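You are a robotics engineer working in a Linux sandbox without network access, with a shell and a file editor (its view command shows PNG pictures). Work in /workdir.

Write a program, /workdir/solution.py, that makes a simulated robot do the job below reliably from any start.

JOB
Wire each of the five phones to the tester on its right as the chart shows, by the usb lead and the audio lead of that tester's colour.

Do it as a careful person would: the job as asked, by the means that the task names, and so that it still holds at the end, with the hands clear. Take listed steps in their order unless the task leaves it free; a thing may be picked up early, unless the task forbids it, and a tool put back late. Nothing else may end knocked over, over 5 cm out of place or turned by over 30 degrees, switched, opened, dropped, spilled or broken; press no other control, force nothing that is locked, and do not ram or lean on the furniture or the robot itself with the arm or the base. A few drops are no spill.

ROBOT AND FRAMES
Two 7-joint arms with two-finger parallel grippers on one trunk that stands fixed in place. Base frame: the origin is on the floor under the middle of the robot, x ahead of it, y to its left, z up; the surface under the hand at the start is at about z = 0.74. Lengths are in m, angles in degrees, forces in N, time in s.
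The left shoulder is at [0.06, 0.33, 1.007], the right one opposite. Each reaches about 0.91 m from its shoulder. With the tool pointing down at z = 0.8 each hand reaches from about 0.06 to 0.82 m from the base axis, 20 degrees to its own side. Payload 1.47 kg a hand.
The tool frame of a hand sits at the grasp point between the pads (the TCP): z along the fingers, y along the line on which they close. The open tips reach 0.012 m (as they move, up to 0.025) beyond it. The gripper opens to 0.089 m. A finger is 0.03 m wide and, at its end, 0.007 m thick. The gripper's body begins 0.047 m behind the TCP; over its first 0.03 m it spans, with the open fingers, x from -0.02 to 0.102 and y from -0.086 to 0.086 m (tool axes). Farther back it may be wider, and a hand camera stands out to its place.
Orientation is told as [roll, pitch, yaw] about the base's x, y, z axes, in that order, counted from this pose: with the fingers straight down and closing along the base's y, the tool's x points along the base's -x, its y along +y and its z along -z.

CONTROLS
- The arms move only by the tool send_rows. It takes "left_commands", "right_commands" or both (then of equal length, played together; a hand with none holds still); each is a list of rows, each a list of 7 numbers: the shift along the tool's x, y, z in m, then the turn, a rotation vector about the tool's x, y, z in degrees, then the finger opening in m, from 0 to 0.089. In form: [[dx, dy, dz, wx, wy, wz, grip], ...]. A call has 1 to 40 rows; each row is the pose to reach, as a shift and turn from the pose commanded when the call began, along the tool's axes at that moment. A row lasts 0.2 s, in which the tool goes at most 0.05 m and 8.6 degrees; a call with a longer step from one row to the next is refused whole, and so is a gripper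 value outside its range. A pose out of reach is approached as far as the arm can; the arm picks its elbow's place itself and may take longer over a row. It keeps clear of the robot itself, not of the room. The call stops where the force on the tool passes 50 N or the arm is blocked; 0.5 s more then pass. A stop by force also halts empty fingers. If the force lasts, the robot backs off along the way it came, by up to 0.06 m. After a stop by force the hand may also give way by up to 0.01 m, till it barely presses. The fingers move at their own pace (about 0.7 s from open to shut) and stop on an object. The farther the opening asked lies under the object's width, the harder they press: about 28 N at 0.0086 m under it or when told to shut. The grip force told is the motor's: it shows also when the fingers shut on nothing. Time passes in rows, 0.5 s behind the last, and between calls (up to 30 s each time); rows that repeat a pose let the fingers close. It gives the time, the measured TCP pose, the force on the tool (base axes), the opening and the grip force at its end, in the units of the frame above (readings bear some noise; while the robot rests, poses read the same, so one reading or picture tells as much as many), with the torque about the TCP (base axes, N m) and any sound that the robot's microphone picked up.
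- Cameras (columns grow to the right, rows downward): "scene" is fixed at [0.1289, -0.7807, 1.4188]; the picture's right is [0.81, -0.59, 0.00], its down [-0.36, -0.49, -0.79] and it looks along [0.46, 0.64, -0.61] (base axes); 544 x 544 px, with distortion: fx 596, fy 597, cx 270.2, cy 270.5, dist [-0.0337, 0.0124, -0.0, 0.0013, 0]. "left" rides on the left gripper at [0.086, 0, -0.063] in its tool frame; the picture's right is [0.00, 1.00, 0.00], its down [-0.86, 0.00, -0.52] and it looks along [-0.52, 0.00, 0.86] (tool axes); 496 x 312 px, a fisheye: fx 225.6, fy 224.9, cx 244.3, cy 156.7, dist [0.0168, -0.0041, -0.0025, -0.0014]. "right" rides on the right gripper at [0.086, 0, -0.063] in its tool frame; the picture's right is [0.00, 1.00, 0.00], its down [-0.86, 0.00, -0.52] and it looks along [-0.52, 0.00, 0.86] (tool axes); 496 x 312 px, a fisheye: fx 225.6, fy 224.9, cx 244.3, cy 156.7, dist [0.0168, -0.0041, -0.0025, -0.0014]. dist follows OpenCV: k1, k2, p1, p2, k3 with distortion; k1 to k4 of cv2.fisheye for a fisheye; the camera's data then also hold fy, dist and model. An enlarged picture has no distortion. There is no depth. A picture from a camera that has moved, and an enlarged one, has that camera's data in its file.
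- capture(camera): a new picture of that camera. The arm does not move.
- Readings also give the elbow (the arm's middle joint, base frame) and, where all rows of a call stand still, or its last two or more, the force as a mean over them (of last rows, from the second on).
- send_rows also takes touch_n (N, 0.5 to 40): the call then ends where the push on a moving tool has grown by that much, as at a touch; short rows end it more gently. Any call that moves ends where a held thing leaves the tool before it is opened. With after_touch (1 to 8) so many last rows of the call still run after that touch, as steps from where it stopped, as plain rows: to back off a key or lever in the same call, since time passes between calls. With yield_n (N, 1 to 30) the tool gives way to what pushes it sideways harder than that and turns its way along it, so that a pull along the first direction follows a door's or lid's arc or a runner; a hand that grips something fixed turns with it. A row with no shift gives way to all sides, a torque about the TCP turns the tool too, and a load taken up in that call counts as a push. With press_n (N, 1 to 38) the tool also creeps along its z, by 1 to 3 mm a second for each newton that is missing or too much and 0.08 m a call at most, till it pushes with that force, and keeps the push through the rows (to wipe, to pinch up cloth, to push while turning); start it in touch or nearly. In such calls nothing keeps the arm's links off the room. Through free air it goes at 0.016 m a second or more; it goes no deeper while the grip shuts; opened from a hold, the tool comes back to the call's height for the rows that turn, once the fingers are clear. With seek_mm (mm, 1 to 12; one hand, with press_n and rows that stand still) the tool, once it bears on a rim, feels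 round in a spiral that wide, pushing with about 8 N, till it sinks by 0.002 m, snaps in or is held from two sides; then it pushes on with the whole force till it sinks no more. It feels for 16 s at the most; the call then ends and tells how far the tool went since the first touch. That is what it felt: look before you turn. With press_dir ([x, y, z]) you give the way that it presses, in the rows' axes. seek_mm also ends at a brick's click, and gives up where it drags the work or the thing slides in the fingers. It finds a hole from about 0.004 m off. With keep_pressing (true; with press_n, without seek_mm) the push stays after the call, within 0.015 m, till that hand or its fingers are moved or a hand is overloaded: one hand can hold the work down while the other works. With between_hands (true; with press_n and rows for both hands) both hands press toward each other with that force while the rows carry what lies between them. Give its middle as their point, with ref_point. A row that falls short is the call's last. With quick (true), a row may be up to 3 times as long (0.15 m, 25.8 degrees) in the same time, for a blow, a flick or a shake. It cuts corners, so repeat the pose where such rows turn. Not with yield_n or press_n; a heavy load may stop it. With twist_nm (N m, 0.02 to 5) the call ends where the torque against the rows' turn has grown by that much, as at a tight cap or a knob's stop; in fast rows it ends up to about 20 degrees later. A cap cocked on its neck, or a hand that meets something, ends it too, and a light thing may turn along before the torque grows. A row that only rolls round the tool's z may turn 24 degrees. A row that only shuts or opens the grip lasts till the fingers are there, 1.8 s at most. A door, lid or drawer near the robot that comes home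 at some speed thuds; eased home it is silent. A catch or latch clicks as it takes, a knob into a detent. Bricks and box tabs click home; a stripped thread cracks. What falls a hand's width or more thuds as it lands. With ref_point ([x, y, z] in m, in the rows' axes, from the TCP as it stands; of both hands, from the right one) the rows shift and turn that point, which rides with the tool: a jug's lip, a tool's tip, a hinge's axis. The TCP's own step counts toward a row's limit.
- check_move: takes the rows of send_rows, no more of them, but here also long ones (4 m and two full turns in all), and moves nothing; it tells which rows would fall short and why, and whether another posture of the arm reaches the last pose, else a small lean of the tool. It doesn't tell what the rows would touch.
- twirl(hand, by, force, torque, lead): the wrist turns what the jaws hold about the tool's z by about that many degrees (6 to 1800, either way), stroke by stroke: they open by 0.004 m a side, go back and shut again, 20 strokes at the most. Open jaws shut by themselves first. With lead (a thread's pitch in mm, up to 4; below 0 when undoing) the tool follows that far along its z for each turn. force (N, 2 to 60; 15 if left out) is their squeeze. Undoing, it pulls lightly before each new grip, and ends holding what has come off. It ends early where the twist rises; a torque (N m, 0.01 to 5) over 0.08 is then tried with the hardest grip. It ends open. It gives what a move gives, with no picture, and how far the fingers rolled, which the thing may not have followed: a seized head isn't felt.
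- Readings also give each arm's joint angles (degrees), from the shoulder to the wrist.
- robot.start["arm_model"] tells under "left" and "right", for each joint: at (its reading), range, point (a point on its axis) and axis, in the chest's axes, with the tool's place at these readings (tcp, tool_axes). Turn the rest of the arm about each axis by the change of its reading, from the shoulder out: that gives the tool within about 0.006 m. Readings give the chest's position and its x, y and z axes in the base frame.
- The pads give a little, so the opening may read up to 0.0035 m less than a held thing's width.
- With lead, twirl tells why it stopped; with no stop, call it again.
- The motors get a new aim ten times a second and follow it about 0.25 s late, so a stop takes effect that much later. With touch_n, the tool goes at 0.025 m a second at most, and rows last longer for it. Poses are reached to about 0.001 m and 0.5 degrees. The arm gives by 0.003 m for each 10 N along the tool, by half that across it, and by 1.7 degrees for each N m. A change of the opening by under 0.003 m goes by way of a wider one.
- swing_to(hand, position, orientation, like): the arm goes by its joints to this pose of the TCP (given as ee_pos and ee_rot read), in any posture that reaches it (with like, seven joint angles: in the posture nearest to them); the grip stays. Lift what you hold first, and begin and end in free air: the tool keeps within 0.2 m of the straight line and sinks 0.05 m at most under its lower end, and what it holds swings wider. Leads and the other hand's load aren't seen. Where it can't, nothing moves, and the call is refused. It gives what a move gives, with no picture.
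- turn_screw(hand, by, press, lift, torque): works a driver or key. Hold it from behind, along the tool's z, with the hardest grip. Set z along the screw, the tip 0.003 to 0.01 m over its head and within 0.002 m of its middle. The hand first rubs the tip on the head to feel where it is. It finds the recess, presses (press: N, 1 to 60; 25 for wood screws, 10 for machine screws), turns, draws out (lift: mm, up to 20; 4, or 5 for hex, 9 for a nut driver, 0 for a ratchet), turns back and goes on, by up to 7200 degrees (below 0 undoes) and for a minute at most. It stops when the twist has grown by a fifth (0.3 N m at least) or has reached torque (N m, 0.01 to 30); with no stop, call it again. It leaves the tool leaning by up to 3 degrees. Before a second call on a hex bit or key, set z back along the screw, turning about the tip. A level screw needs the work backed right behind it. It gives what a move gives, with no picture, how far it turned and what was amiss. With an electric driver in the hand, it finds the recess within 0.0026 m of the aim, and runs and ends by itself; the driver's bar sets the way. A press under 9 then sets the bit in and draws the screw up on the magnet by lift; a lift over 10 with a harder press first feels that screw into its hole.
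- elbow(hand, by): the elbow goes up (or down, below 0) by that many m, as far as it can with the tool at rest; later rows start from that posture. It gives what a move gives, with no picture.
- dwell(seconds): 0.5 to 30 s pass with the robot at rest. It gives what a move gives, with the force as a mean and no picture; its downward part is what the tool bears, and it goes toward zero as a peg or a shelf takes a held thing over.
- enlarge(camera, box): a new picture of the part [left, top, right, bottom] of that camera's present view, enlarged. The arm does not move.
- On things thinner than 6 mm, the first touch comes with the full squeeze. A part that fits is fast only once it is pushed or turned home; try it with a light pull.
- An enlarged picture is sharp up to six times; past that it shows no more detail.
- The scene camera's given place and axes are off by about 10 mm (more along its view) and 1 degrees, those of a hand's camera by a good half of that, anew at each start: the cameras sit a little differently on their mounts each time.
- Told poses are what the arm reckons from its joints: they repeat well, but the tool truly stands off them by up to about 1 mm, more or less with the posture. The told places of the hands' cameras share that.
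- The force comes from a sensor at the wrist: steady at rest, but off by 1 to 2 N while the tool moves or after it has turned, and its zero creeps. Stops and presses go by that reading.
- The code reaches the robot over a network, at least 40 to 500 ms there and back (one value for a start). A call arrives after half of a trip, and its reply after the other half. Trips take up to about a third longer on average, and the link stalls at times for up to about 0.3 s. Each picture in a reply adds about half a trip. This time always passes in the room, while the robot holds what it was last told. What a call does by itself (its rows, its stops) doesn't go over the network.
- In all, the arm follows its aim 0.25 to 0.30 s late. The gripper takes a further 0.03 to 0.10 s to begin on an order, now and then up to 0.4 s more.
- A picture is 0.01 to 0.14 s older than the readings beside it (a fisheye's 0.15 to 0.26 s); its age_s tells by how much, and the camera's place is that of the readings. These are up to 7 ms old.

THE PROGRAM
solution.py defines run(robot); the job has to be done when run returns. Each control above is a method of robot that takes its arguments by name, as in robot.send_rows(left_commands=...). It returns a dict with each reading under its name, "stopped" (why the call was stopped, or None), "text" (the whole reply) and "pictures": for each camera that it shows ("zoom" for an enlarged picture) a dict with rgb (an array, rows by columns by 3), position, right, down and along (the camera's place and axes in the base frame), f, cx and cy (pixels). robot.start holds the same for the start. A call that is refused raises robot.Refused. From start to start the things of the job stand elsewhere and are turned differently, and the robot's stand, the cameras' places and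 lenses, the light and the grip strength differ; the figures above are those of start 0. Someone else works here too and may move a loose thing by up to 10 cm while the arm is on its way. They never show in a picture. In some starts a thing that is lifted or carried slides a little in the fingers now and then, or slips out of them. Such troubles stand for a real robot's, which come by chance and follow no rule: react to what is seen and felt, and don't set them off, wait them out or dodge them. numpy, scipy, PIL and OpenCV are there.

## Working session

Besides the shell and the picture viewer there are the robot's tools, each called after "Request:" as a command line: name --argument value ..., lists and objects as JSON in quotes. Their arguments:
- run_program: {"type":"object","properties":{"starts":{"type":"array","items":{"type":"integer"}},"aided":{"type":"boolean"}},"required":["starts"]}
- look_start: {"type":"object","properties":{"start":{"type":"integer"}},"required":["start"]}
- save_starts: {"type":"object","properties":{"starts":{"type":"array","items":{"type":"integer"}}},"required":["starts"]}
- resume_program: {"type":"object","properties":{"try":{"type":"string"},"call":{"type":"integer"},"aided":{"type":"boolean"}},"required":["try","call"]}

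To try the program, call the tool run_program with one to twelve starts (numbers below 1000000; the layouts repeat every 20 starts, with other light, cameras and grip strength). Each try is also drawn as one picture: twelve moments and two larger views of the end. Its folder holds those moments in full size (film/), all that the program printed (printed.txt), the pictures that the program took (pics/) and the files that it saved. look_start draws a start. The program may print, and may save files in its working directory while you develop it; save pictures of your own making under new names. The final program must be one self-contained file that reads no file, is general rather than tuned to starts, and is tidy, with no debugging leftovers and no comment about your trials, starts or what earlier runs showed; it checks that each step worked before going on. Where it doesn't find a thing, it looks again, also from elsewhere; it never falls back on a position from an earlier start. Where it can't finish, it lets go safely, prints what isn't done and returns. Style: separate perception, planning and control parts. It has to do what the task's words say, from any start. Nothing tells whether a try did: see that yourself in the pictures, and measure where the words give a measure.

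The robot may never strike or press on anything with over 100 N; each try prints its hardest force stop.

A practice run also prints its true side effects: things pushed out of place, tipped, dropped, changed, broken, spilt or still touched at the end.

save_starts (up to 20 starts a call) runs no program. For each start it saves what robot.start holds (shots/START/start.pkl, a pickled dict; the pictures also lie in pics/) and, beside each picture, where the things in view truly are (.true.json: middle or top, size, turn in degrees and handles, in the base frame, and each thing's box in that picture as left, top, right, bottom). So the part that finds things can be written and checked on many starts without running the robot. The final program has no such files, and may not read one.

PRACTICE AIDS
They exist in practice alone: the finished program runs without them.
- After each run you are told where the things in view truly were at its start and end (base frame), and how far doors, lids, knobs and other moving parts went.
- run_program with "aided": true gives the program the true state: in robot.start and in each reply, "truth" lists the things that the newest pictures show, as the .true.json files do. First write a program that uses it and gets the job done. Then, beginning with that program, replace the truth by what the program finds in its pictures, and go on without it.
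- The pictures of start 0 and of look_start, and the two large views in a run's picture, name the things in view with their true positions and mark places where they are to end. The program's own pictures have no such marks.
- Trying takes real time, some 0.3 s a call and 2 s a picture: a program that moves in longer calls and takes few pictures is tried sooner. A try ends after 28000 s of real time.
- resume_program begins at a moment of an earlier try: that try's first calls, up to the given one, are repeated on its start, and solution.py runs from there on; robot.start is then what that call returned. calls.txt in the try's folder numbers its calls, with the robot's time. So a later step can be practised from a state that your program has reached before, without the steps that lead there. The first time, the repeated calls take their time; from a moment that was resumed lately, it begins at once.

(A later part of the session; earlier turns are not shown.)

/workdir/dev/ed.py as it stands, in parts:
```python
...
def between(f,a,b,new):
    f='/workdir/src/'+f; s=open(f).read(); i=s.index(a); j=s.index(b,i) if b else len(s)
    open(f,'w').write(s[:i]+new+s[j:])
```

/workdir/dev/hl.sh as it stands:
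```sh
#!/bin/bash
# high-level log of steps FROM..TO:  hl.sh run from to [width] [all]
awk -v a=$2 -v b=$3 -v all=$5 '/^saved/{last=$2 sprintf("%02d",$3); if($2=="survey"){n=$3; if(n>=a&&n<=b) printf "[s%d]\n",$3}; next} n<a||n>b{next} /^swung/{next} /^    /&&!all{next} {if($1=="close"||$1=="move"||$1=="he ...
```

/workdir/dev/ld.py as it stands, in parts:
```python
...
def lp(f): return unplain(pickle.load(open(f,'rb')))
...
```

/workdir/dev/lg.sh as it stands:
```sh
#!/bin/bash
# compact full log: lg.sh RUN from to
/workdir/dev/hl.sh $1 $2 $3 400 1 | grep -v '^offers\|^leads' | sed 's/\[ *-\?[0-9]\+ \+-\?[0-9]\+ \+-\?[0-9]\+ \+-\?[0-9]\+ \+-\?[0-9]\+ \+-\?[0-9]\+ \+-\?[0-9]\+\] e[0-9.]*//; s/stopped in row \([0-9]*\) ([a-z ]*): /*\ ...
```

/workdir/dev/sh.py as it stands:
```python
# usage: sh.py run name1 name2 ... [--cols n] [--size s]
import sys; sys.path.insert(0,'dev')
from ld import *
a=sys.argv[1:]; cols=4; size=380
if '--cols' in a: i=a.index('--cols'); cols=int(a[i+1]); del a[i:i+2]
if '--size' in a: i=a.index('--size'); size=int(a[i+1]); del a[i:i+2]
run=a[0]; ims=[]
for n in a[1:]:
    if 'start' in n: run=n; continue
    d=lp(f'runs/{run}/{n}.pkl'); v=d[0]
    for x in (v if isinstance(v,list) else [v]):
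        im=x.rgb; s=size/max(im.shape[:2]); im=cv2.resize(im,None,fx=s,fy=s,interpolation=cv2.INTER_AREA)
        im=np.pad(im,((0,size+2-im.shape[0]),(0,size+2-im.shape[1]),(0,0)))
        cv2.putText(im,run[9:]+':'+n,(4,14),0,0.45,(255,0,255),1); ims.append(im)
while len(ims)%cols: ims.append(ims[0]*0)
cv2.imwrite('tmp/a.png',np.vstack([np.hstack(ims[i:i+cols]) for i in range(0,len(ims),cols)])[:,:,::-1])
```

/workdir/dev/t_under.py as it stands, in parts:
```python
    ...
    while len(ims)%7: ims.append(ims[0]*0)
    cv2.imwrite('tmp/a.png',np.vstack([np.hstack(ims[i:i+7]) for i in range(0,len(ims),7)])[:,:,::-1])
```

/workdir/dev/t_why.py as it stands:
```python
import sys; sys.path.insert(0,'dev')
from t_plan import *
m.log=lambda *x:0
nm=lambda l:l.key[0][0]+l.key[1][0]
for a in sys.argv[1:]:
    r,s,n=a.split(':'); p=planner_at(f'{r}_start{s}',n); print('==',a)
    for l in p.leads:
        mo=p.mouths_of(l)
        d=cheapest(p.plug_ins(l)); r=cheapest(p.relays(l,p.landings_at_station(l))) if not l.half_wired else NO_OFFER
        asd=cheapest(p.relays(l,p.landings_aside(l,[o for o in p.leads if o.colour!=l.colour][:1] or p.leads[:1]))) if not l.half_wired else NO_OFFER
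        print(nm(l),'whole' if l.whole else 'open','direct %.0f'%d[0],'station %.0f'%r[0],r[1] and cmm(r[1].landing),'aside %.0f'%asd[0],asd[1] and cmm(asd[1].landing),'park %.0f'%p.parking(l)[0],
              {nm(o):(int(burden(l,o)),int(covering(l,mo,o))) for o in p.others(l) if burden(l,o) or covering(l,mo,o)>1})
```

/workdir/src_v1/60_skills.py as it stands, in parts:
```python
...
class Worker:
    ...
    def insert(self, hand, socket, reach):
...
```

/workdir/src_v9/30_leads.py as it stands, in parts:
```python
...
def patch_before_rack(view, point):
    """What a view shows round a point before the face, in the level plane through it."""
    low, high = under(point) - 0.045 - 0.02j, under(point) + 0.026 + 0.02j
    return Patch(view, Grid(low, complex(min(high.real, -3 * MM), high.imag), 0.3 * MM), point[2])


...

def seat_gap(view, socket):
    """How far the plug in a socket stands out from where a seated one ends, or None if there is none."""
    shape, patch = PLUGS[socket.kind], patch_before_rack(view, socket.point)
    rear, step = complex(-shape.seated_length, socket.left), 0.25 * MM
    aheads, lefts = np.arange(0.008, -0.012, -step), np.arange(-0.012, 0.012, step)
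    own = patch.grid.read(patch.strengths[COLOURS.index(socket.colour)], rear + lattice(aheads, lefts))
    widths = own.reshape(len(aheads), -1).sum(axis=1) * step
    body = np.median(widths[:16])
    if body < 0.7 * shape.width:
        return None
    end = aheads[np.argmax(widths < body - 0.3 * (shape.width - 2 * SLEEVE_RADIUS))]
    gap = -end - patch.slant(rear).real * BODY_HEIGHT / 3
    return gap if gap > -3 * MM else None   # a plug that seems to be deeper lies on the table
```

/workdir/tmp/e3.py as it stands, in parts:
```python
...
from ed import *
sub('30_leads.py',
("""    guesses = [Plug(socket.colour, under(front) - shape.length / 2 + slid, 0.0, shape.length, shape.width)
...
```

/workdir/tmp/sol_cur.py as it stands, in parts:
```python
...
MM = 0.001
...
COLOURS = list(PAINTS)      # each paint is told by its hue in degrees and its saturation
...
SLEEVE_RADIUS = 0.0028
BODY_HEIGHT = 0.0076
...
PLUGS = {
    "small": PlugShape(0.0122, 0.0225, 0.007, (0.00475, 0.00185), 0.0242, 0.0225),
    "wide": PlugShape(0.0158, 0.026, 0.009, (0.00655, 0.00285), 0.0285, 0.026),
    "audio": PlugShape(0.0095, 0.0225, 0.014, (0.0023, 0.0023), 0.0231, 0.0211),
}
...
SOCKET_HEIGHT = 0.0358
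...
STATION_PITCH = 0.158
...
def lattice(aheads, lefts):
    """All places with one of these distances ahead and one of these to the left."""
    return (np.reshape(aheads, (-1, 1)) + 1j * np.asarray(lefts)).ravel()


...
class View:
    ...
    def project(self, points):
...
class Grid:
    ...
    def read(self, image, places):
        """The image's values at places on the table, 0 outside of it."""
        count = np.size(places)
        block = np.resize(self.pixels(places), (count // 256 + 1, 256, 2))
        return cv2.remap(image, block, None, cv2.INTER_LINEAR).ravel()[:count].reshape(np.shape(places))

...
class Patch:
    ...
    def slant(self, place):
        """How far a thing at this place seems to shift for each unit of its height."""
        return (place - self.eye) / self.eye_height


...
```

```bash
cd /workdir && python3 dev/an.py '030_start14[0167]' '030_start15[24]' | cut -c1-1700; for s in 140 146; do grep '^gaps' runs/030_start$s/log.txt | tail -7 | cut -c1-150; done; ls runs/030_start146/film
```

```text
== 030_start140: [s1 13 yut/lP] rap/lr [s3 9 rap/lr] rap/l rat/l rup/lr [s7 9 rup/lr] [s8 1 rup/l !MISS] rut/l rup/l [s11 14 bat/rP] [s12 8 pap/rr] [s13 8 pap/r] pat/r [s15 21 gap/lP] [s16 14 yup/lc] [s17 15 yut/lb] [s18 9 yut/l PUSH-F[2.6]] yup/l [s20 16 but/rP] [s21 15 but/rP] [s22 16 but/rP] [s23 16 yap/lr] gup/rr gup/r gut/r gat/r [s28 -20 gap/l !CAUGHT] gap/r but/r bup/l yap/lr yap/l yat/l~-1 [s35 16 bap/r] pup/rr [s37 -20 bat/r PUSH-F[-2.9]] pup/r put/r
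== 030_start141: [s1 8 yup/lr] rat/l rap/l [s4 16 rup/lr] rut/l rup/l~0 [s7 14 gap/lr] yap/lr yap/l yat/l [s11 8 yup/lr] yup/l~-5 yut/l~0 [s14 14 bup/lr] gup/rr gup/r gut/r gat/lr gat/r~1 [s20 -18 gap/l p5 DROOP6 PUSH-F[-2.5]] [s21 28 pat/rP] [s22 11 but/rb] [s23 12 but/rb] [s24 14 but/r] [s25 -4 bup/lb !MISS] [s26 -3 bup/lb !CAUGHT] bup/lc [s28 -2 bup/lb !CAUGHT] bup/lb bup/r [s31 19 put/rP] bat/rb bap/r [s34 -20 bat/r DROOP-5 PUSH-F[-13.8] SEEK-F[-5.4]] [s35 13 put/r] pap/rP pat/rP pup/r pat/r pap/rb [s41 -20 pap/r GAPS yellow small 0.6 wide 1.6 audio 0.3 audio 0.3 GAPS yellow wide 2.9] [s42 -6 yut/lc !MISS POP] yut/lc yut/l~17
== 030_start146: [s1 8 bap/rr] put/r pup/rb pup/r pap/rr pat/r~1 pap/r [s8 9 yup/lr] rat/l rap/l [s11 12 yup/lr] [s12 15 yut/lP] rup/l rut/l yut/l [s16 -19 yup/l !MISS] yup/l [s18 11 gap/rr] yap/lr [s20 9 yat/lb] yat/l [s22 -18 yap/l p22 !MISS] yap/l [s24 18 gup/rr] [s25 10 bap/lr] bup/rr gup/r gut/r gap/rr [s30 0 gap/l p22 !MISS] bup/r but/r [s33 11 bap/rr] [s34 11 bap/r p-1] bat/r~-16 [s36 12 gat/r PUSH-F[-12.3] SEEK-F[-4.2]] [s37 -17 gap/r DROOP6 PUSH-F[-3.3] PUSH-F[-4.6] PUSH-F[-7.2] !NOTIN] [s38 -12 gap/l p20 !MISS] gap/lc [s40 -19 gap/l p3 DROOP-6 GAPS yellow small 0.8 wide 1.3 audio 0.5 audio 0.5 PUSH-F[-1.8] GAPS green small -1.3 wide 2.8 audio None audio 0.2 PUSH-F[0.0] GAPS green wide 0.5 audio None GAPS green audio None] [s41 -1 gap/lc !GONE POP GAPS green small 1.9 wide 0.2 audio 0.4 PUSH-F[-0.6]] [s42 -2 gap/lc !CAUGHT POP GAPS green small -0.3 wide 1.0 audio 2.9 PUSH-F[-1.1] PUSH-F[-15.0] SEEK-T[-0.9]] [s43 -20 gap/l POP GAPS green small 1.0 wide 1.0 audio 1.9 audio 0.2 PUSH-F[-2.0] GAPS green audio 7.5 PUSH-F[-7.1]]
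== 030_start147: [s1 17 yup/lP] [s2 20 bap/rr] pup/rr pup/r put/r pap/rr [s7 0 pat/r p-13 !MISS] pap/r [s9 -16 pat/r PUSH-F[-5.4] GAPS purple audio None GAPS purple audio None GAPS purple audio None !plug has slipped] pat/rc pat/r [s12 8 gup/rr] bup/rr bup/r but/r bap/rr bat/r~-22 bap/r [s19 8 yap/rr] gup/rr gup/r gut/r [s23 23 gap/lr] [s24 13 rup/rr !MISS] [s25 16 rup/rP !CAUGHT] [s26 14 rut/rP] [s27 7 gat/r !MISS] [s28 10 gap/lb] gat/r~-1 gap/r yap/rr yat/l yap/l [s34 21 rup/l DROOP-8 PUSH-F[-6.8] SEEK-T[-1.0]] rut/lb rut/l [s37 22 rap/lr] [s38 24 rap/rr] [s39 7 yup/lr !CAUGHT] [s40 12 yup/lr !CAUGHT] [s41 14 yup/lc] [s42 8 rap/lr] rat/l rap/l~20 [s45 9 yup/lr] yut/l yup/lc [s48 -18 yup/l p1 !MISS] [s49 10 yup/lc !CAUGHT] [s50 4 yup/lc !CAUGHT] [s51 5 yup/lc !CAUGHT] [s52 11 yup/lc !CAUGHT] [s53 -16 yup/r DROOP7 PUSH-F[-0.1] GAPS yellow small 0.3 wide 0.9 audio 0.3 audio 1.8 PUSH-F[-0.7]]
== 030_start152: [s1 18 bap/rr] [s2 14 pat/r] pap/r pup/rr put/r pup/r~3 [s7 15 gup/rr] [s8 10 bap/rr] bat/r bap/r bup/rr but/r~2 bup/r [s14 13 yap/lP] gat/r yap/lP gap/l [s18 8 gup/rr] [s19 16 yap/lP] [s20 21 gut/r] gup/l [s22 20 rut/lP] yap/l yat/lb yat/l [s26 14 rap/lr] [s27 6 yut/lr !CAUGHT] [s28 11 yut/lr !CAUGHT] [s29 14 yut/lr !GONE] [s30 18 yut/lr !CAUGHT] [s31 12 yut/lr !CAUGHT] [s32 7 yut/lb !HIGH] rap/lr [s34 14 rap/lr] [s35 13 yut/lr !GONE] [s36 18 yut/lr !GONE] [s37 22 yup/lr !GONE] [s38 23 yut/lc] yup/l~1 yut/l rup/l rut/lb rut/l [s44 12 rap/lr] rap/l~8 rat/lb [s47 1 rat/lb !CAUGHT POP GAPS red small 0.5 wide None audio 0.3 GAPS red wide None GAPS red wide None GAPS yellow small 0.6 wide 0.1 audio 0.5 audio 1.3 PUSH-F[-0.7]] [s48 -7 rut/l p-16 DROOP-12 !NOTIN POP] rat/lb rat/l [s51 -15 rut/l GAPS red small 0.3 wide 1.3 audio 0.3 audio 6.3 PUSH-F[-1.6] PUSH-F[-7.4] SEEK-F[1.7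] !plug did not go in again GAPS red small 0.8 wide 5.8 audio 0.7 audio 0.2 GAPS red wide 1.7]
== 030_start154: [s1 9 bap/rr] pup/r put/r [s4 12 yut/lP] rat/l rap/l~11 rup/lr rup/l rut/l [s10 12 gap/rr] yap/rr yap/l yat/r yut/r yup/l [s16 10 bup/rr !GONE] [s17 13 but/rP] gup/rr gut/r gup/r [s21 8 gap/rr] [s22 10 gat/r p5] [s23 -20 gap/r p-3 DROOP6 PUSH-F[-3.5]] [s24 12 bap/rr] pap/rr [s26 2 pat/r p2 DROOP6] pap/rb pap/r bat/r bap/r~1 [s31 14 bup/rc] [s32 11 bup/rr] but/r bup/r~0
gaps red [('small', np.float64(0.3)), ('wide', np.float64(-0.2)), ('audio', np.float64(0.0)), ('audio', np.float64(-0.2))]
gaps yellow [('small', np.float64(0.0)), ('wide', np.float64(0.1)), ('audio', np.float64(0.0)), ('audio', np.float64(-0.5))]
gaps green [('small', np.float64(-0.8)), ('wide', np.float64(-1.3)), ('audio', np.float64(-0.8)), ('audio', np.float64(-0.8))]
gaps blue [('small', np.float64(-0.8)), ('wide', np.float64(-1.0)), ('audio', np.float64(-0.3)), ('audio', np.float64(-0.3))]
gaps purple [('small', np.float64(-0.3)), ('wide', np.float64(-0.5)), ('audio', np.float64(-0.1)), ('audio', np.float64(-0.3))]
gaps blue [('small', np.float64(-0.0)), ('wide', np.float64(-0.3)), ('audio', np.float64(0.4)), ('audio', np.float64(-0.1))]
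gaps purple [('small', np.float64(-0.3)), ('wide', np.float64(-0.5)), ('audio', np.float64(-0.0)), ('audio', np.float64(-0.0))]
gaps red [('small', np.float64(0.3)), ('wide', np.float64(0.3)), ('audio', np.float64(0.3)), ('audio', np.float64(0.3))]
gaps yellow [('small', np.float64(0.5)), ('wide', np.float64(0.8)), ('audio', np.float64(0.5)), ('audio', np.float64(0.5))]
gaps green [('small', np.float64(-0.3)), ('wide', np.float64(0.7)), ('audio', np.float64(0.7)), ('audio', np.float64(-0.1))]
gaps blue [('small', np.float64(-0.0)), ('wide', np.float64(0.0)), ('audio', np.float64(0.5)), ('audio', np.float64(-0.0))]
gaps purple [('small', np.float64(-0.3)), ('wide', np.float64(-0.5)), ('audio', np.float64(-0.1)), ('audio', np.float64(-0.1))]
00_0s.png
01_64s.png
02_111s.png
03_185s.png
04_299s.png
05_420s.png
06_653s.png
07_866s.png
08_1081s.png
09_1335s.png
10_1562s.png
11_1924s.png
```

```bash
cd /workdir && cat > dev/last_seats.py <<'E'
# the last seat pictures of each station of some runs
import sys; sys.path.insert(0,'dev')
from ld import *
rows=[]
for run in sys.argv[1:]:
    last={}
    for f in sorted(glob.glob(f'runs/{run}/seat*.pkl'))[-14:]:
        view,socks=lp(f); last[socks[0].colour]=view
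    row=[]
    for i,c in enumerate(COLOURS):
        v=last[c]; left=(2-i)*STATION_PITCH
        A,L=np.meshgrid(np.arange(0.006,-0.055,-0.0004),left+np.arange(0.076,-0.076,-0.0004),indexing='ij')
        px=v.project(np.stack([A,L,0*A+SOCKET_HEIGHT],-1).reshape(-1,3)).reshape(*A.shape,2).astype(np.float32)
        im=cv2.remap(np.ascontiguousarray(v.rgb[:,:,::-1]),px[...,0],px[...,1],cv2.INTER_LINEAR)
        cv2.putText(im,run[9:],(3,im.shape[0]-4),0,0.45,(255,0,255),1); row.append(im)
    rows.append(np.hstack(row))
cv2.imwrite('tmp/a.png',np.vstack(rows))
E
python3 dev/last_seats.py 030_start140 030_start141 030_start146 030_start147 030_start152 030_start154
```

```text
(no output)
```

View /workdir/tmp/a.png

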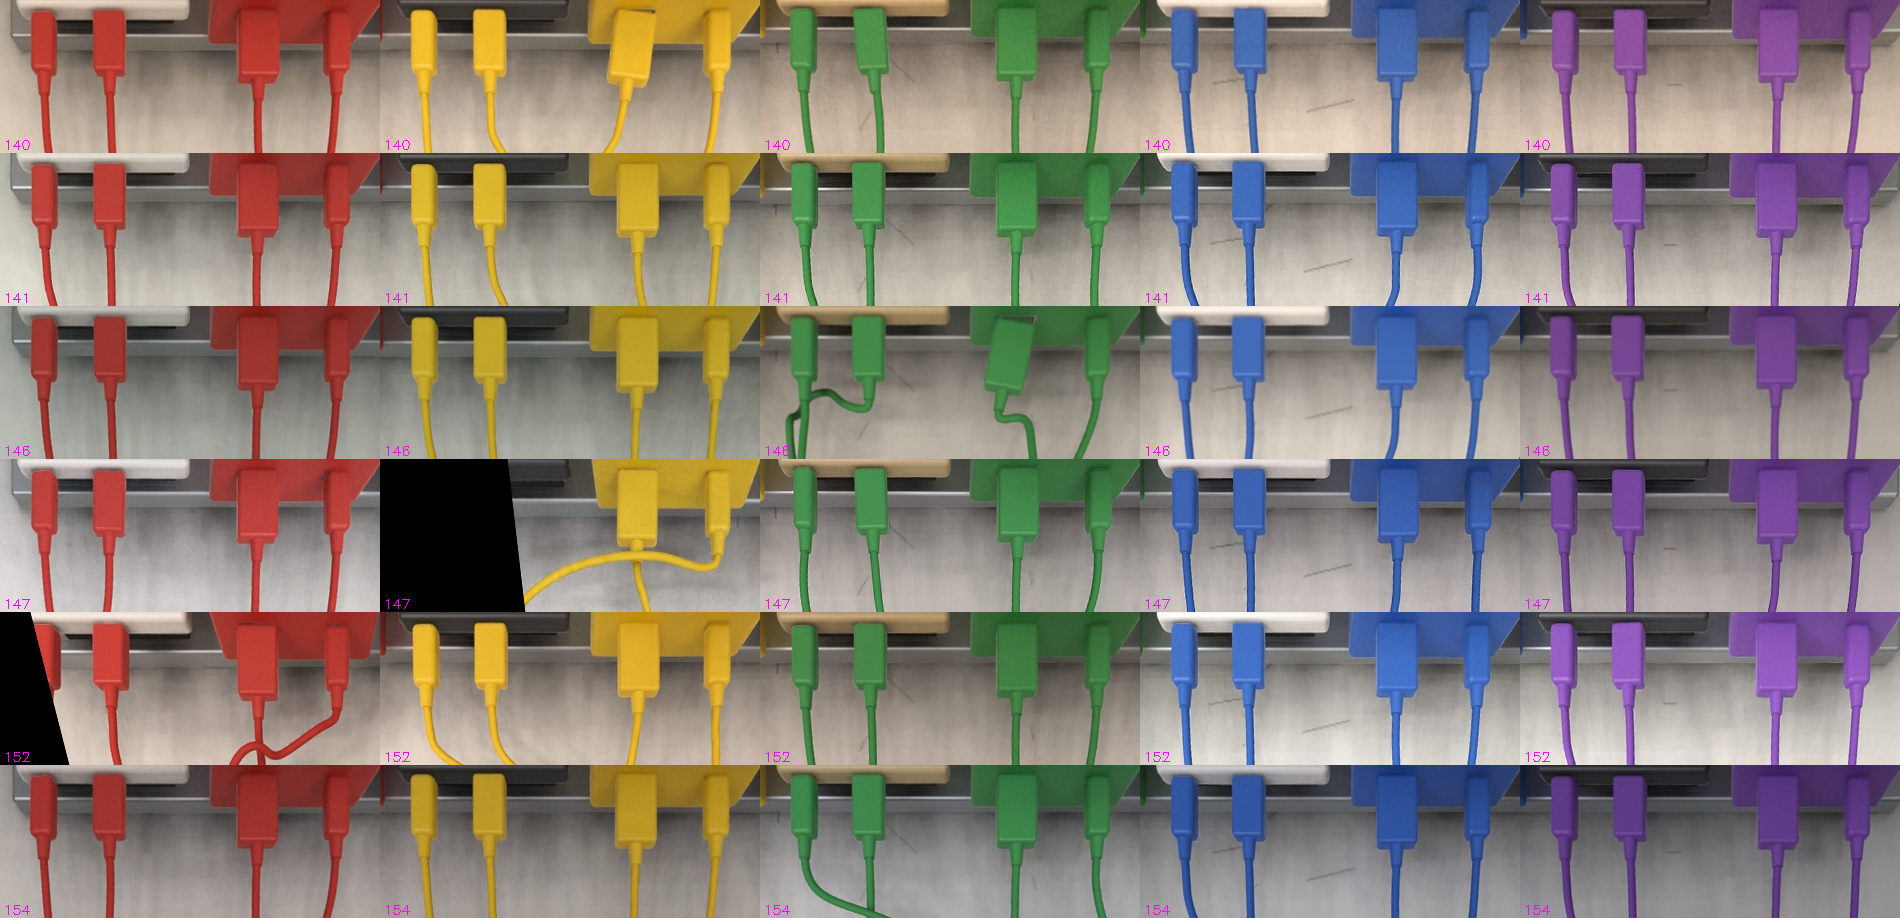

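```bash
cd /workdir && for s in 146 154; do grep -n -B7 -A1 'passed\|over 50\|force on the tool [^c]' runs/030_start$s/log.txt | sed 's/\[ *-\?[0-9]\+ \+-\?[0-9]\+ \+-\?[0-9]\+ \+-\?[0-9]\+ \+-\?[0-9]\+ \+-\?[0-9]\+ \+-\?[0-9]\+\] e[0-9.]*//' | cut -c1-200; done; dev/lg.sh 030_start141 41 41 | tail -22 | cut -c1-150
```

```text
1002-    l 1742.6 2 [-86.0 48.8 -2.1 0.0 0.0 -7.0] err [0.1 0.3 0.0 0.0 0.0 0.0] F [0.3 0.2 0.2] w 2.5    
1003-    l 1743.8 2 [-86.0 48.8 7.0 0.0 0.0 -7.0] err [-0.7 0.4 0.2 0.0 0.1 0.0] F [-0.8 -0.2 -0.3] w 2.5    
1004-    l 1745.5 9 [-100.0 68.0 12.0 0.0 0.0 0.0] err [9.8 -17.9 -3.2 0.0 -0.4 -6.6] F [ 2.1  0.3 -0.1] w 2.5  stopped in row 2 (left hand): the force on the tool changed by as much as was asked; the
1005-SETBACK gap/lc the lead is caught or has slipped
1006-    l 1746.7 2 [-90.2 50.1 2.0 0.0 -0.4 -6.6] err [0.0 -0.4 -0.4 0.2 0.4 -0.5] F [3.4 0.6 0.8] w 2.5    
1007-    l 1748.8 6 [-90.2 50.1 75.0 0.0 -0.4 -6.6] err [-0.4 -0.5 -1.4 0.2 0.3 -0.4] F [ 0.8  0.1 -0.9] w 7.2    
1008-POP
1009:    l 1750.8 10 [-20.0 317.4 130.0 0.0 0.0 0.0] err [-32.2 -142.5 -29.1 -2.2 -1.0 -3.8] F [ 1.3  2.9 -1.6] w 15.1  stopped in row 6 (left hand): the force on the tool passed its limit at 58 N (th
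1010:    r 1750.8 10 [-182.4 -398.3 300.0 0.0 0.0 -20.0] err [0.7 2.6 1.1 0.0 -0.2 0.1] F [0.1 0.9 1.2] w 88.6  stopped in row 6 (left hand): the force on the tool passed its limit at 58 N (the readin
1011-    l 1753.1 7 [-20.0 317.4 130.0 0.0 0.0 0.0] err [-0.8 -5.4 0.9 -0.2 0.1 -0.9] F [ 0.2  0.2 -0.2] w 8.3    
439-move gap/rr grasp (-267.7,-321.2) -141 open 15.1 None shift (-1.0,-1.0) landing (-95.0,-8.0)
440-    r 857.9 8 [-268.7 -322.2 8.0 0.0 0.0 -141.1] err [-0.2 0.7 0.2 -0.1 0.2 0.2] F [ 2.3  1.9 -2.3] w 14.3    
441-    r 860.1 12 [-268.7 -322.2 -14.0 0.0 0.0 -141.1] err [0.1 0.1 12.8 -0.1 0.2 0.2] F [0.3 0.1 0.2] w 14.3  stopped in row 7 (right hand): the force on the tool changed by as much as was asked; th
442-    r 861.7 2 [-268.6 -322.1 -1.2 -0.1 0.2 -140.9] err [-0.1 0.2 -0.1 0.0 0.1 0.0] F [0.  0.4 0. ] w 2.5    
443-    r 863.0 2 [-268.6 -322.1 7.0 -0.1 0.2 -140.9] err [-0.5 0.4 -0.1 0.0 0.0 0.0] F [ 0.1  0.2 -0.4] w 2.5    
444-    r 875.5 30 [-124.0 -323.7 220.0 0.0 0.0 -141.1] err [0.4 1.4 -0.3 0.3 -0.3 0.1] F [-0.1 -0.2 -0.1] w 2.5    
445-    r 881.9 27 [-248.0 -8.0 12.0 0.0 0.0 -90.0] err [-0.6 0.5 -1.6 -0.2 0.1 0.2] F [-0.6 -0.6  1. ] w 2.5    
446:    r 883.5 2 [-248.0 -8.0 2.0 0.0 0.0 -90.0] err [-0.2 0.7 -0.4 -0.2 0.0 0.1] F [-0.5 -0.3  1.1] w 2.5  stopped in row 2 (right hand): the force on the tool passed its limit at 50 N (the readings
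447-    r 885.2 3 [-248.2 -7.3 16.0 -0.2 0.0 -89.9] err [-0.3 -0.2 -0.5 0.1 0.0 0.0] F [0.  0.4 0. ] w 7.1    
gaps yellow [('small', (0.6)), ('wide', (1.6)), ('audio', (0.3)), ('audio', (0.3))]
    l 1698.5 5 [-23.6 131.5 75.0 0.0 0.0 0.0] err [-0.7 -0.2 0.1 -0.1 0.1 -0.1] F [-0.3  0.   0.2] w 21.3    
    l 1701.5 3 [-23.6 131.5 32.8 0.0 0.0 0.0] err [-0.5 -0.2 4.2 -0.1 0.2 -0.1] F [ 0.  -0.1  0.2] w 21.3  *3 touch
    l 1703.5 4 [-24.2 131.3 75.0 -0.1 0.2 -0.1] err [0.2 -0.2 0.2 0.0 -0.1 0.0] F [-0.1  0.1 -0.2] w 26.4    
    l 1705.5 5 [-40.0 161.5 130.0 0.0 0.0 0.0] err [0.2 -0.3 -0.0 0.3 -0.2 -0.1] F [ 0.2 -0.1 -0.2] w 26.0    
gaps yellow [('wide', (2.9))]
    l 1708.3 5 [-24.9 131.5 75.0 0.0 0.0 0.0] err [-0.1 0.3 -0.1 0.0 -0.1 0.1] F [-0.1  0.5 -0.3] w 21.3    
    l 1711.0 3 [-24.9 131.5 32.8 0.0 0.0 0.0] err [0.7 -0.7 2.6 -0.1 -0.2 -0.0] F [-1.  -0.5  2.9] w 21.3    
    l 1712.7 2 [-24.9 131.5 32.8 0.0 0.0 0.0] err [-0.1 -0.1 0.5 -0.2 0.3 -0.0] F [-0.7 -0.3  0.8] w 0.0   pop 
    l 1714.7 4 [-24.9 131.5 75.0 0.0 0.0 0.0] err [0.4 -0.2 0.7 -0.3 0.2 0.1] F [ 0.2 -0.1  0.3] w 4.1    
    l 1716.7 5 [-30.0 111.5 130.0 0.0 0.0 0.0] err [-0.0 0.2 0.2 -0.2 0.3 -0.0] F [-0.2 -0.5  0.1] w 4.1    
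gaps yellow [('wide', (10.5))]
    l 1719.5 5 [-32.5 131.5 75.0 0.0 0.0 0.0] err [0.8 -0.1 0.1 -0.1 -0.2 -0.0] F [-0.1 -0.3  0.1] w 20.7    
    l 1722.2 3 [-32.5 131.5 32.8 0.0 0.0 0.0] err [-0.8 0.3 -0.2 0.4 -0.1 -0.0] F [ 0.1 -0.1  0.3] w 20.7    
    l 1724.0 2 [-32.5 131.5 32.8 0.0 0.0 0.0] err [-0.7 0.2 0.1 0.4 -0.1 -0.0] F [ 0.3 -0.1  0. ] w 0.0    
    l 1726.0 4 [-32.5 131.5 75.0 0.0 0.0 0.0] err [-0.4 0.4 0.1 0.4 -0.1 -0.0] F [-0.3  0.3 -0.3] w 4.1    
    r 1730.0 15 [-20.0 1.5 130.0 0.0 0.0 0.0] err [0.5 -0.2 1.5 0.0 -0.2 -0.3] F [ 0.1 -0.1 -0.5] w 14.5    
gaps green [('small', (-0.5)), ('wide', (-0.4)), ('audio', (-0.3)), ('audio', (-0.5))]
    r 1733.4 7 [-20.0 -156.6 130.0 0.0 0.0 0.0] err [0.7 -0.0 -0.0 0.3 0.3 0.2] F [-0.3  0.1 -0.6] w 14.5    
gaps blue [('small', (0.0)), ('wide', (0.1)), ('audio', (-0.0)), ('audio', (-0.3))]
    r 1736.7 7 [-20.0 -314.6 130.0 0.0 0.0 0.0] err [0.0 -0.2 0.4 -0.2 -0.1 0.1] F [-0.2  0.3 -0.3] w 14.5    
gaps purple [('small', (-0.0)), ('wide', (0.0)), ('audio', (-0.3)), ('audio', (-0.3))]
```

```bash
cd /workdir && python3 dev/sv.py 030:152 @0.22,0.2 25-39 030:147 37-41 47-53
```

```text
(no output)
```

View /workdir/tmp/a.png

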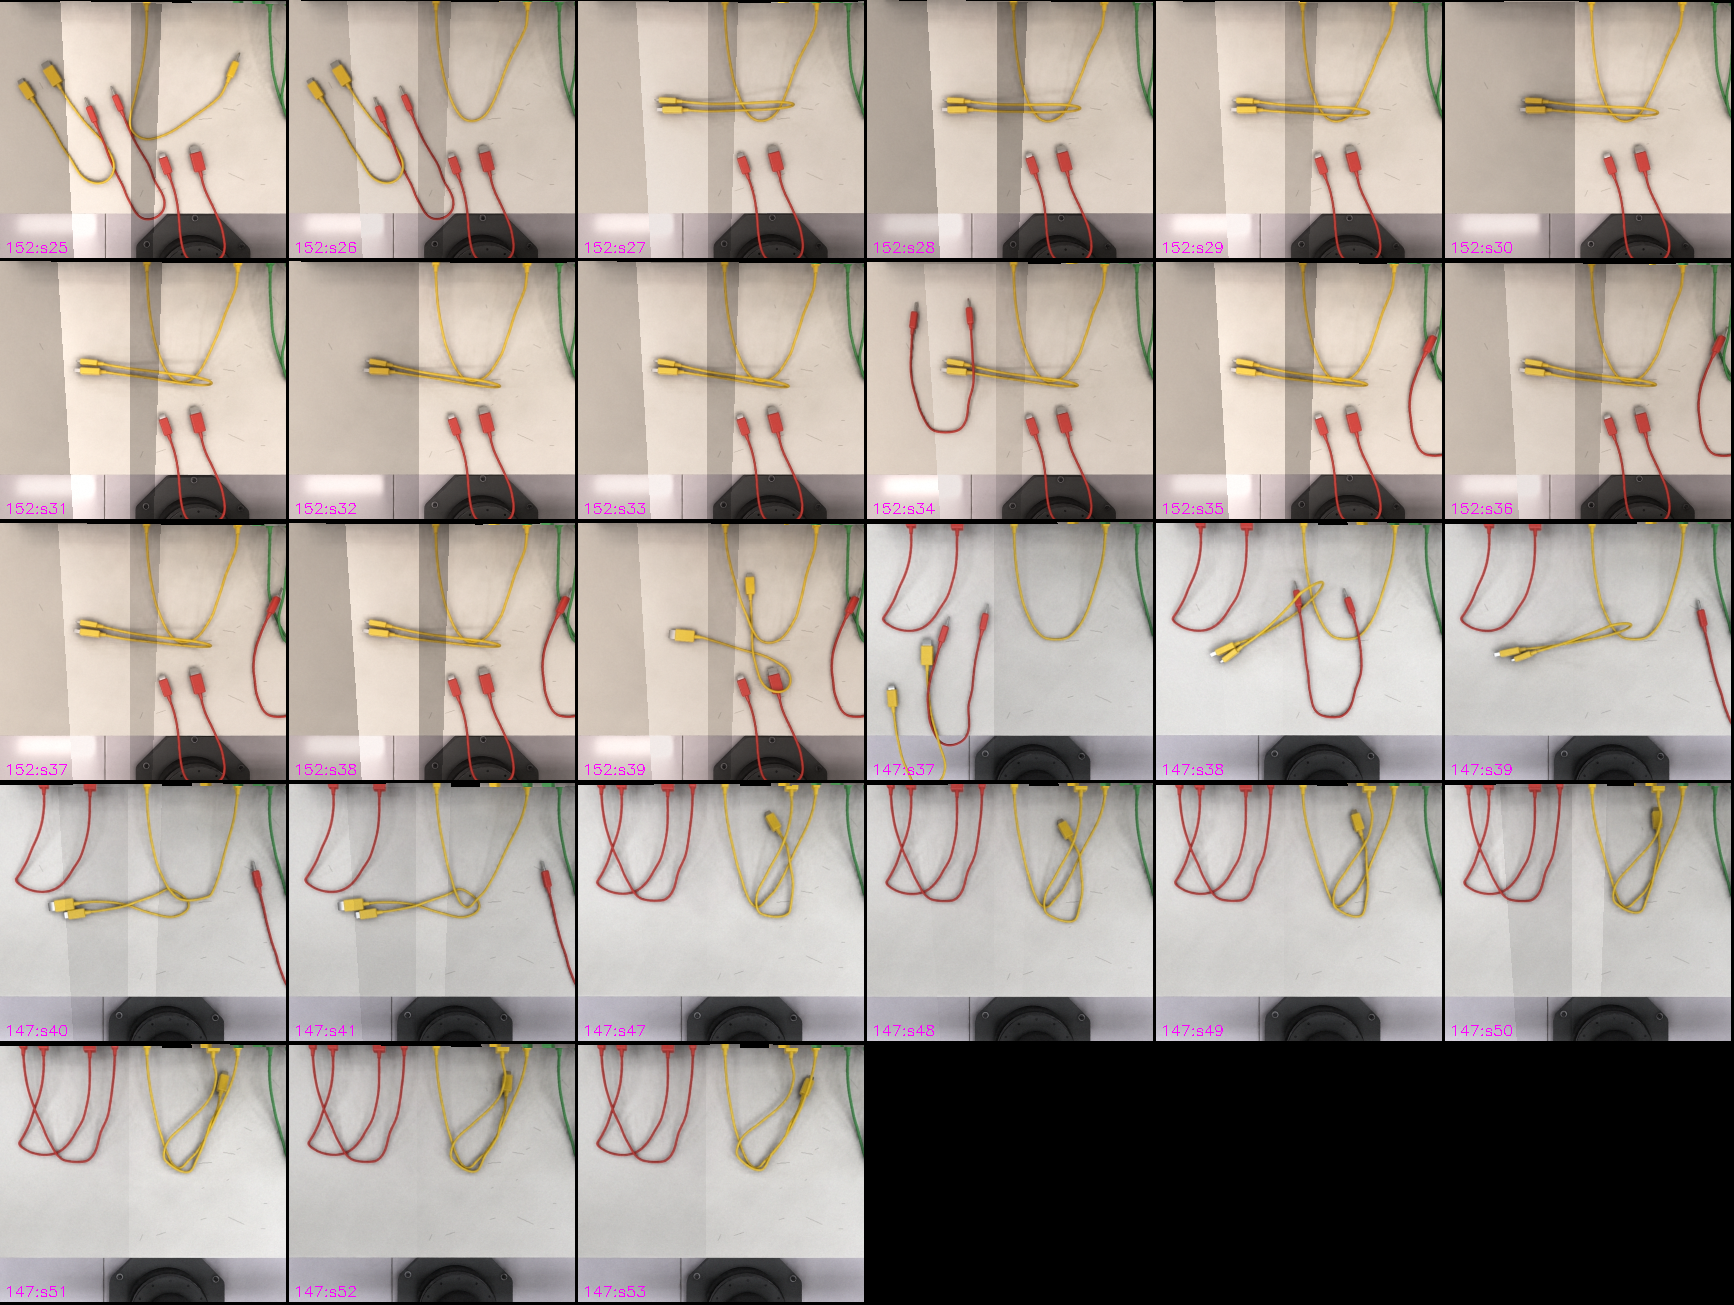

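```bash
cd /workdir && python3 dev/t_why.py 030:152:26 030:147:37 030:146:36 030:152:44; for a in "152 26" "147 37"; do set -- $a; grep '^offers' runs/030_start$1/log.txt | sed -n "$2p" | cut -c1-330; done; dev/lg.sh 030_start152 26 27 | cut -c1-130; python3 dev/sv.py 030:146 @0.0,0.15 29-43 030:152 @0.25,0.15 44-51
```

```text
== 030:152:26
ru whole direct 7 station inf None aside inf None park 8 {'ra': (0, 2), 'yu': (0, 24)}
ra whole direct 2 station 6 (-55.0,204.0) aside 4 (-120.0,-48.0) park 12 {'yu': (13, 26)}
yu whole direct 7 station 6 (-100.0,124.0) aside 2 (-115.0,32.0) park 8 {'ra': (13, 0)}
== 030:147:37
ra whole direct 7 station 4 (-85.0,216.0) aside 4 (-135.0,-4.0) park 9 {'yu': (13, 8)}
yu whole direct 9 station inf None aside inf None park 14 {'ra': (13, 0)}
== 030:146:36
ga whole direct 12 station 4 (-95.0,-4.0) aside 3 (-110.0,-192.0) park 9 {}
== 030:152:44
ra whole direct 28 station 3 (-90.0,344.0) aside 3 (-135.0,176.0) park 9 {}
offers rat/l(2)<rap/lr:13.7 rap/lr(6)<rap/lr:17.3 yup/lr(6)<yup/lr:18.2 yup/lb(7)<yup/lr:18.7 yut/l(7)<yup/lr:18.9 rup/l(7)<rap/lr:24.5 rut/lb(10)<rap/lr:27.4
offers rap/lr(4)<rap/lr:21.9 yut/l(9)<rap/lr:22.1 yup/lb(10)<rap/lr:22.9 rat/lb(6)<rap/lr:24.1 rat/l(7)<rap/lr:25.2
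[s26]
    l 895.2 18 [-301.3 204.5 75.0 0.0 0.0 111.5] err [0.8 0.6 -0.8 -0.3 -0.2 -0.3] F [-0.3 -0.6  0. ] w 59.5    
close26 move rap/lr grasp (-301.3,204.5) 111 open 15.0 None shift (-1.5,-0.5) landing (-120.0,-48.0)
    l 897.5 8 [-302.8 204.0 8.0 0.0 0.0 111.5] err [-0.7 -0.3 0.1 0.2 0.1 0.2] F [ 0.5 -0.1  0.4] w 14.7    
    l 899.6 12 [-302.8 204.0 -14.0 0.0 0.0 111.5] err [0.3 -0.4 12.7 0.1 0.1 0.2] F [0.  0.1 1.4] w 14.7  *8 touch
    l 900.8 2 [-302.6 203.6 -1.3 0.1 0.1 111.7] err [-0.4 0.1 -0.2 0.0 0.0 0.0] F [-0.4  0.1 -0.1] w 2.4    
    l 901.8 2 [-302.6 203.6 7.0 0.1 0.1 111.7] err [-1.3 0.7 -0.9 0.0 0.0 -0.1] F [-0.4  0.1 -0.6] w 2.4    
    l 912.5 26 [-250.0 272.7 220.0 0.0 0.0 111.5] err [-0.7 0.4 0.1 0.0 0.1 0.2] F [-0.1 -0.1 -0.1] w 2.4    
    l 918.5 27 [-273.0 -48.0 12.0 0.0 0.0 90.0] err [0.3 0.8 -0.1 -0.1 0.0 0.3] F [ 0.3 -0.1 -0.7] w 2.9    
    l 919.5 2 [-273.0 -48.0 2.0 0.0 0.0 90.0] err [-0.2 -0.0 -0.1 -0.1 0.0 0.3] F [-0.1 -0.2 -0.7] w 2.9    
    l 920.9 3 [-273.0 -48.0 16.0 0.0 0.0 90.0] err [0.2 0.6 -0.8 -0.1 0.0 0.3] F [ 0.1 -0.1  0. ] w 7.2    
    l 922.9 5 [-273.0 -48.0 75.0 0.0 0.0 90.0] err [0.1 -0.0 -0.4 -0.2 0.0 0.2] F [ 0.1 -0.2 -0.1] w 57.3    
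[s27]
    l 938.0 24 [-121.1 125.4 75.0 0.0 0.0 160.1] err [-0.4 -0.1 0.7 0.1 0.0 -0.1] F [-0.2 -0.1  0.3] w 60.0    
close27 move yut/lr grasp (-121.1,125.4) 160 open 10.6 None shift (2.0,2.0) landing (-55.0,204.0)
    l 940.4 8 [-119.1 127.4 8.0 0.0 0.0 160.1] err [-0.3 -0.4 -0.1 0.1 0.1 -0.2] F [0.  0.2 0.5] w 10.9    
    l 942.4 12 [-119.1 127.4 -14.0 0.0 0.0 160.1] err [0.0 -0.5 12.5 0.1 0.1 -0.2] F [-0.1 -0.4  0.3] w 11.2  *7 touch
    l 943.6 2 [-119.1 126.9 -1.5 0.1 0.1 159.9] err [0.0 0.0 0.0 0.0 0.0 0.0] F [ 0.  -0.4 -0.2] w 1.9    
    l 944.6 2 [-119.1 126.9 7.0 0.1 0.1 159.9] err [-0.7 0.1 -0.3 0.0 0.0 0.0] F [-0.3 -0.4 -0.3] w 1.9    
    l 946.8 36 [-250.0 293.1 220.0 0.0 0.0 160.1] err [128.6 -163.2 -182.6 0.0 0.2 0.4] F [ 4.2 -1.8 -1.4] w 1.9  *4 touch
SETBACK yut/lr the lead is caught or has slipped
    l 948.8 2 [-121.4 129.8 2.0 0.0 0.2 160.5] err [-1.4 0.0 0.8 -0.1 0.1 0.0] F [ 3.9 -1.1  0.9] w 1.9    
    l 951.9 6 [-121.4 129.8 75.0 0.0 0.2 160.5] err [-3.0 0.4 -0.7 -0.2 -0.3 0.0] F [ 0.4  0.  -0.5] w 6.1    
```

View /workdir/tmp/a.png

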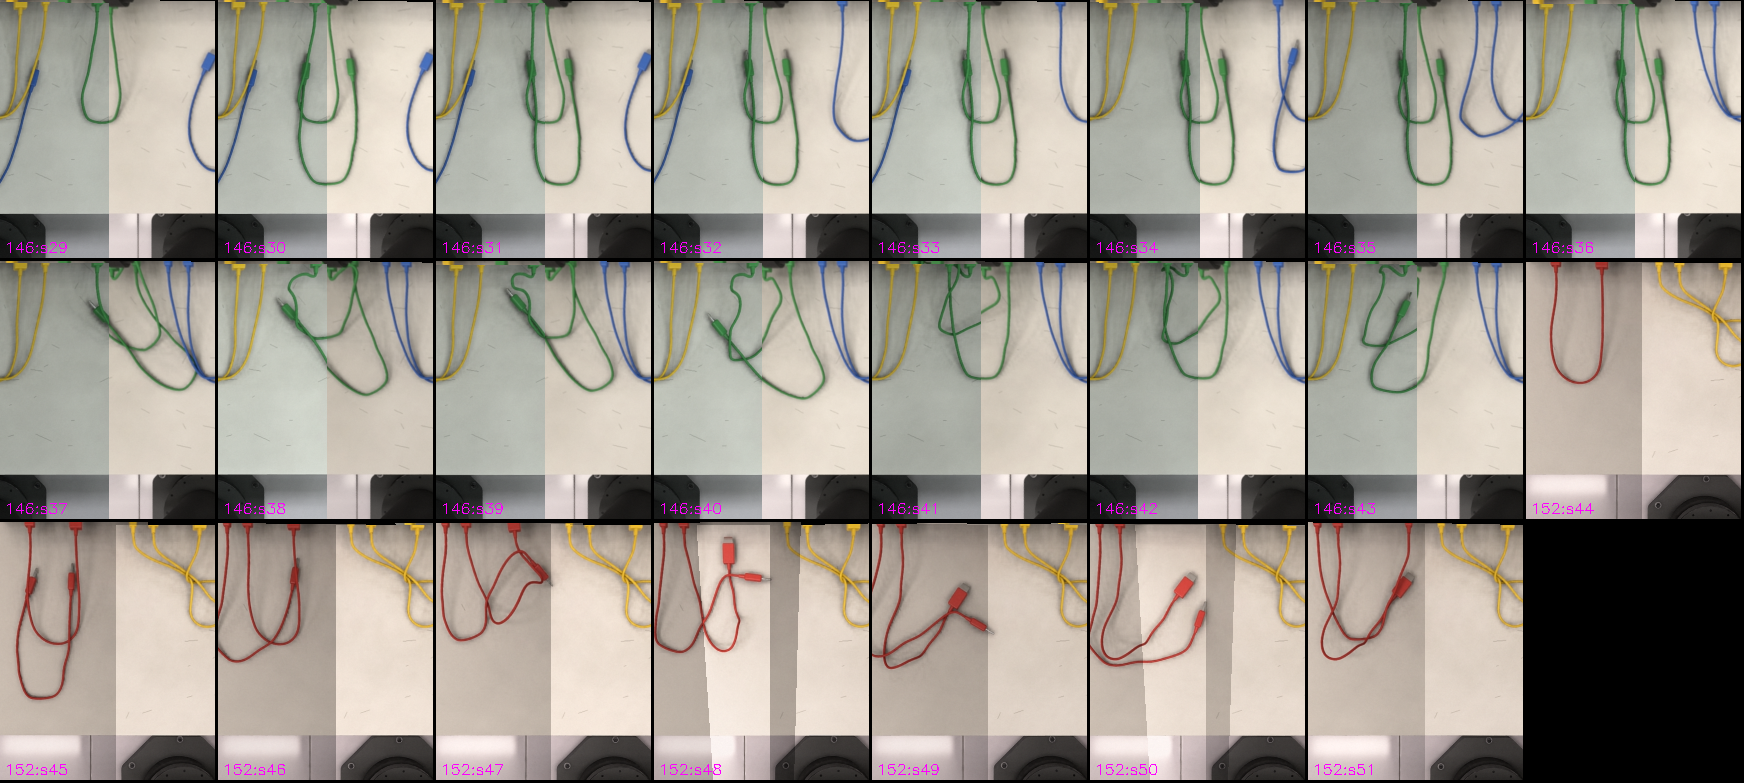

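```bash
cd /workdir && python3 - <<'E'
import sys; sys.path.insert(0,'dev')
from ed import *
between('30_leads.py','def seat_gap(view, socket):','    return gap if gap > -3 * MM else None   # a plug that seems to be deeper lies on the table','''def seat_error(view, socket):
    """How far the rear of the plug in a socket lies behind and to the left of a seated one's, or None if there is no plug."""
    shape, patch = PLUGS[socket.kind], patch_before_rack(view, socket.point)
    rear, step = complex(-shape.seated_length, socket.left), 0.25 * MM
    aheads, lefts = np.arange(0.008, -0.012, -step), np.arange(-56, 57) * step
    own = patch.grid.read(patch.strengths[COLOURS.index(socket.colour)], rear + lattice(aheads, lefts)).reshape(len(aheads), -1)
    widths = own.sum(axis=1) * step
    body = np.median(widths[:16])
    if body < 0.7 * shape.width:
        return None
    end = aheads[np.argmax(widths < body - 0.3 * (shape.width - 2 * SLEEVE_RADIUS))]
    gap = -end - patch.slant(rear).real * BODY_HEIGHT / 3
    if gap < -3 * MM:       # it lies on the table, under the socket
        return None
    return gap, np.average(lefts, weights=own[12:24].sum(axis=0))
''')
E
tail -22 src/30_leads.py
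```

```text
    sleeve = lattice(rear.real - slant * BODY_HEIGHT / 3 - np.arange(1, 5) * MM, lefts).reshape(4, -1)
    weights = np.clip(patch.grid.read(patch.strengths[COLOURS.index(socket.colour)], sleeve).mean(axis=0) - 0.2, 1e-6, None)
    ahead = plug.front.real - rise * patch.slant(plug.front).real
    return np.array([ahead, np.average(lefts, weights=weights), front[2] + rise]), droops[best]


def seat_error(view, socket):
    """How far the rear of the plug in a socket lies behind and to the left of a seated one's, or None if there is no plug."""
    shape, patch = PLUGS[socket.kind], patch_before_rack(view, socket.point)
    rear, step = complex(-shape.seated_length, socket.left), 0.25 * MM
    aheads, lefts = np.arange(0.008, -0.012, -step), np.arange(-56, 57) * step
    own = patch.grid.read(patch.strengths[COLOURS.index(socket.colour)], rear + lattice(aheads, lefts)).reshape(len(aheads), -1)
    widths = own.sum(axis=1) * step
    body = np.median(widths[:16])
    if body < 0.7 * shape.width:
        return None
    end = aheads[np.argmax(widths < body - 0.3 * (shape.width - 2 * SLEEVE_RADIUS))]
    gap = -end - patch.slant(rear).real * BODY_HEIGHT / 3
    if gap < -3 * MM:       # it lies on the table, under the socket
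        return None
    return gap, np.average(lefts, weights=own[12:24].sum(axis=0))
    return gap if gap > -3 * MM else None   # a plug that seems to be deeper lies on the table
```

```bash
cd /workdir && sed -i '$ d' src/30_leads.py && cat > dev/t_skew.py <<'E'
import sys; sys.path.insert(0,'dev')
from ld import *
from multiprocessing import Pool
def one(f):
    view,socks=lp(f); return [(f.split('/')[1][9:],f[-6:-4],s.colour,s.kind,s.device,seat_error(view,s)) for s in socks]
if __name__=='__main__':
    R=[x for r in Pool(2).map(one,[f for a in sys.argv[1:] for f in sorted(glob.glob(f'runs/{a}/seat*.pkl'))]) for x in r if x[-1]]
    A=np.array([x[-1] for x in R])*1000
    print(len(A),'aside pct',np.percentile(np.abs(A[:,1]),[50,80,90,95,98]).round(2),'gap pct',np.percentile(A[:,0],[2,10,50,90,95,98]).round(2))
    for x in R:
        if abs(x[-1][1])>1.25e-3: print(*x[:5],np.round(np.array(x[-1])*1000,1),end=' | ')
E
python3 dev/t_skew.py '030_*' '029_*'
```

```text
830 aside pct [0.26 0.54 0.68 0.84 1.32] gap pct [-0.83 -0.4   0.06  0.57  0.83  1.4 ]
140 02 yellow wide tester [0.1 3.1] | 141 02 yellow wide tester [ 0.9 -6.7] | 141 03 yellow wide tester [ 2.1 -5.9] | 146 04 green small phone [-1.8  1.3] | 146 11 green small phone [1.9 2.8] | 146 17 green wide tester [0.2 6.1] | 146 23 green wide tester [0.8 5.2] | 146 30 green wide tester [0.7 4.6] | 152 14 red wide tester [1.3 1.3] | 152 14 red audio tester [5.8 1.8] | 152 15 red wide tester [6.1 2.9] | 121 03 green small phone [ 0.3 -4.3] | 121 03 green wide tester [ 0.4 -4. ] | 122 03 green small phone [-0.5  1.5] | 126 07 blue audio tester [-0.7 -1.3] | 126 08 purple small phone [-2.6 -7.7] | 126 08 purple wide tester [-0.3 -1.6] | 136 06 green small phone [-0.2  2.3] | 137 36 blue wide tester [1.4 1.4] | 
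```

```bash
cd /workdir && python3 dev/sh.py 029_start126 seat08 029_start121 seat03 030_start141 seat02 seat03 029_start136 seat06 --cols 3 --size 480
```

```text
(no output)
```

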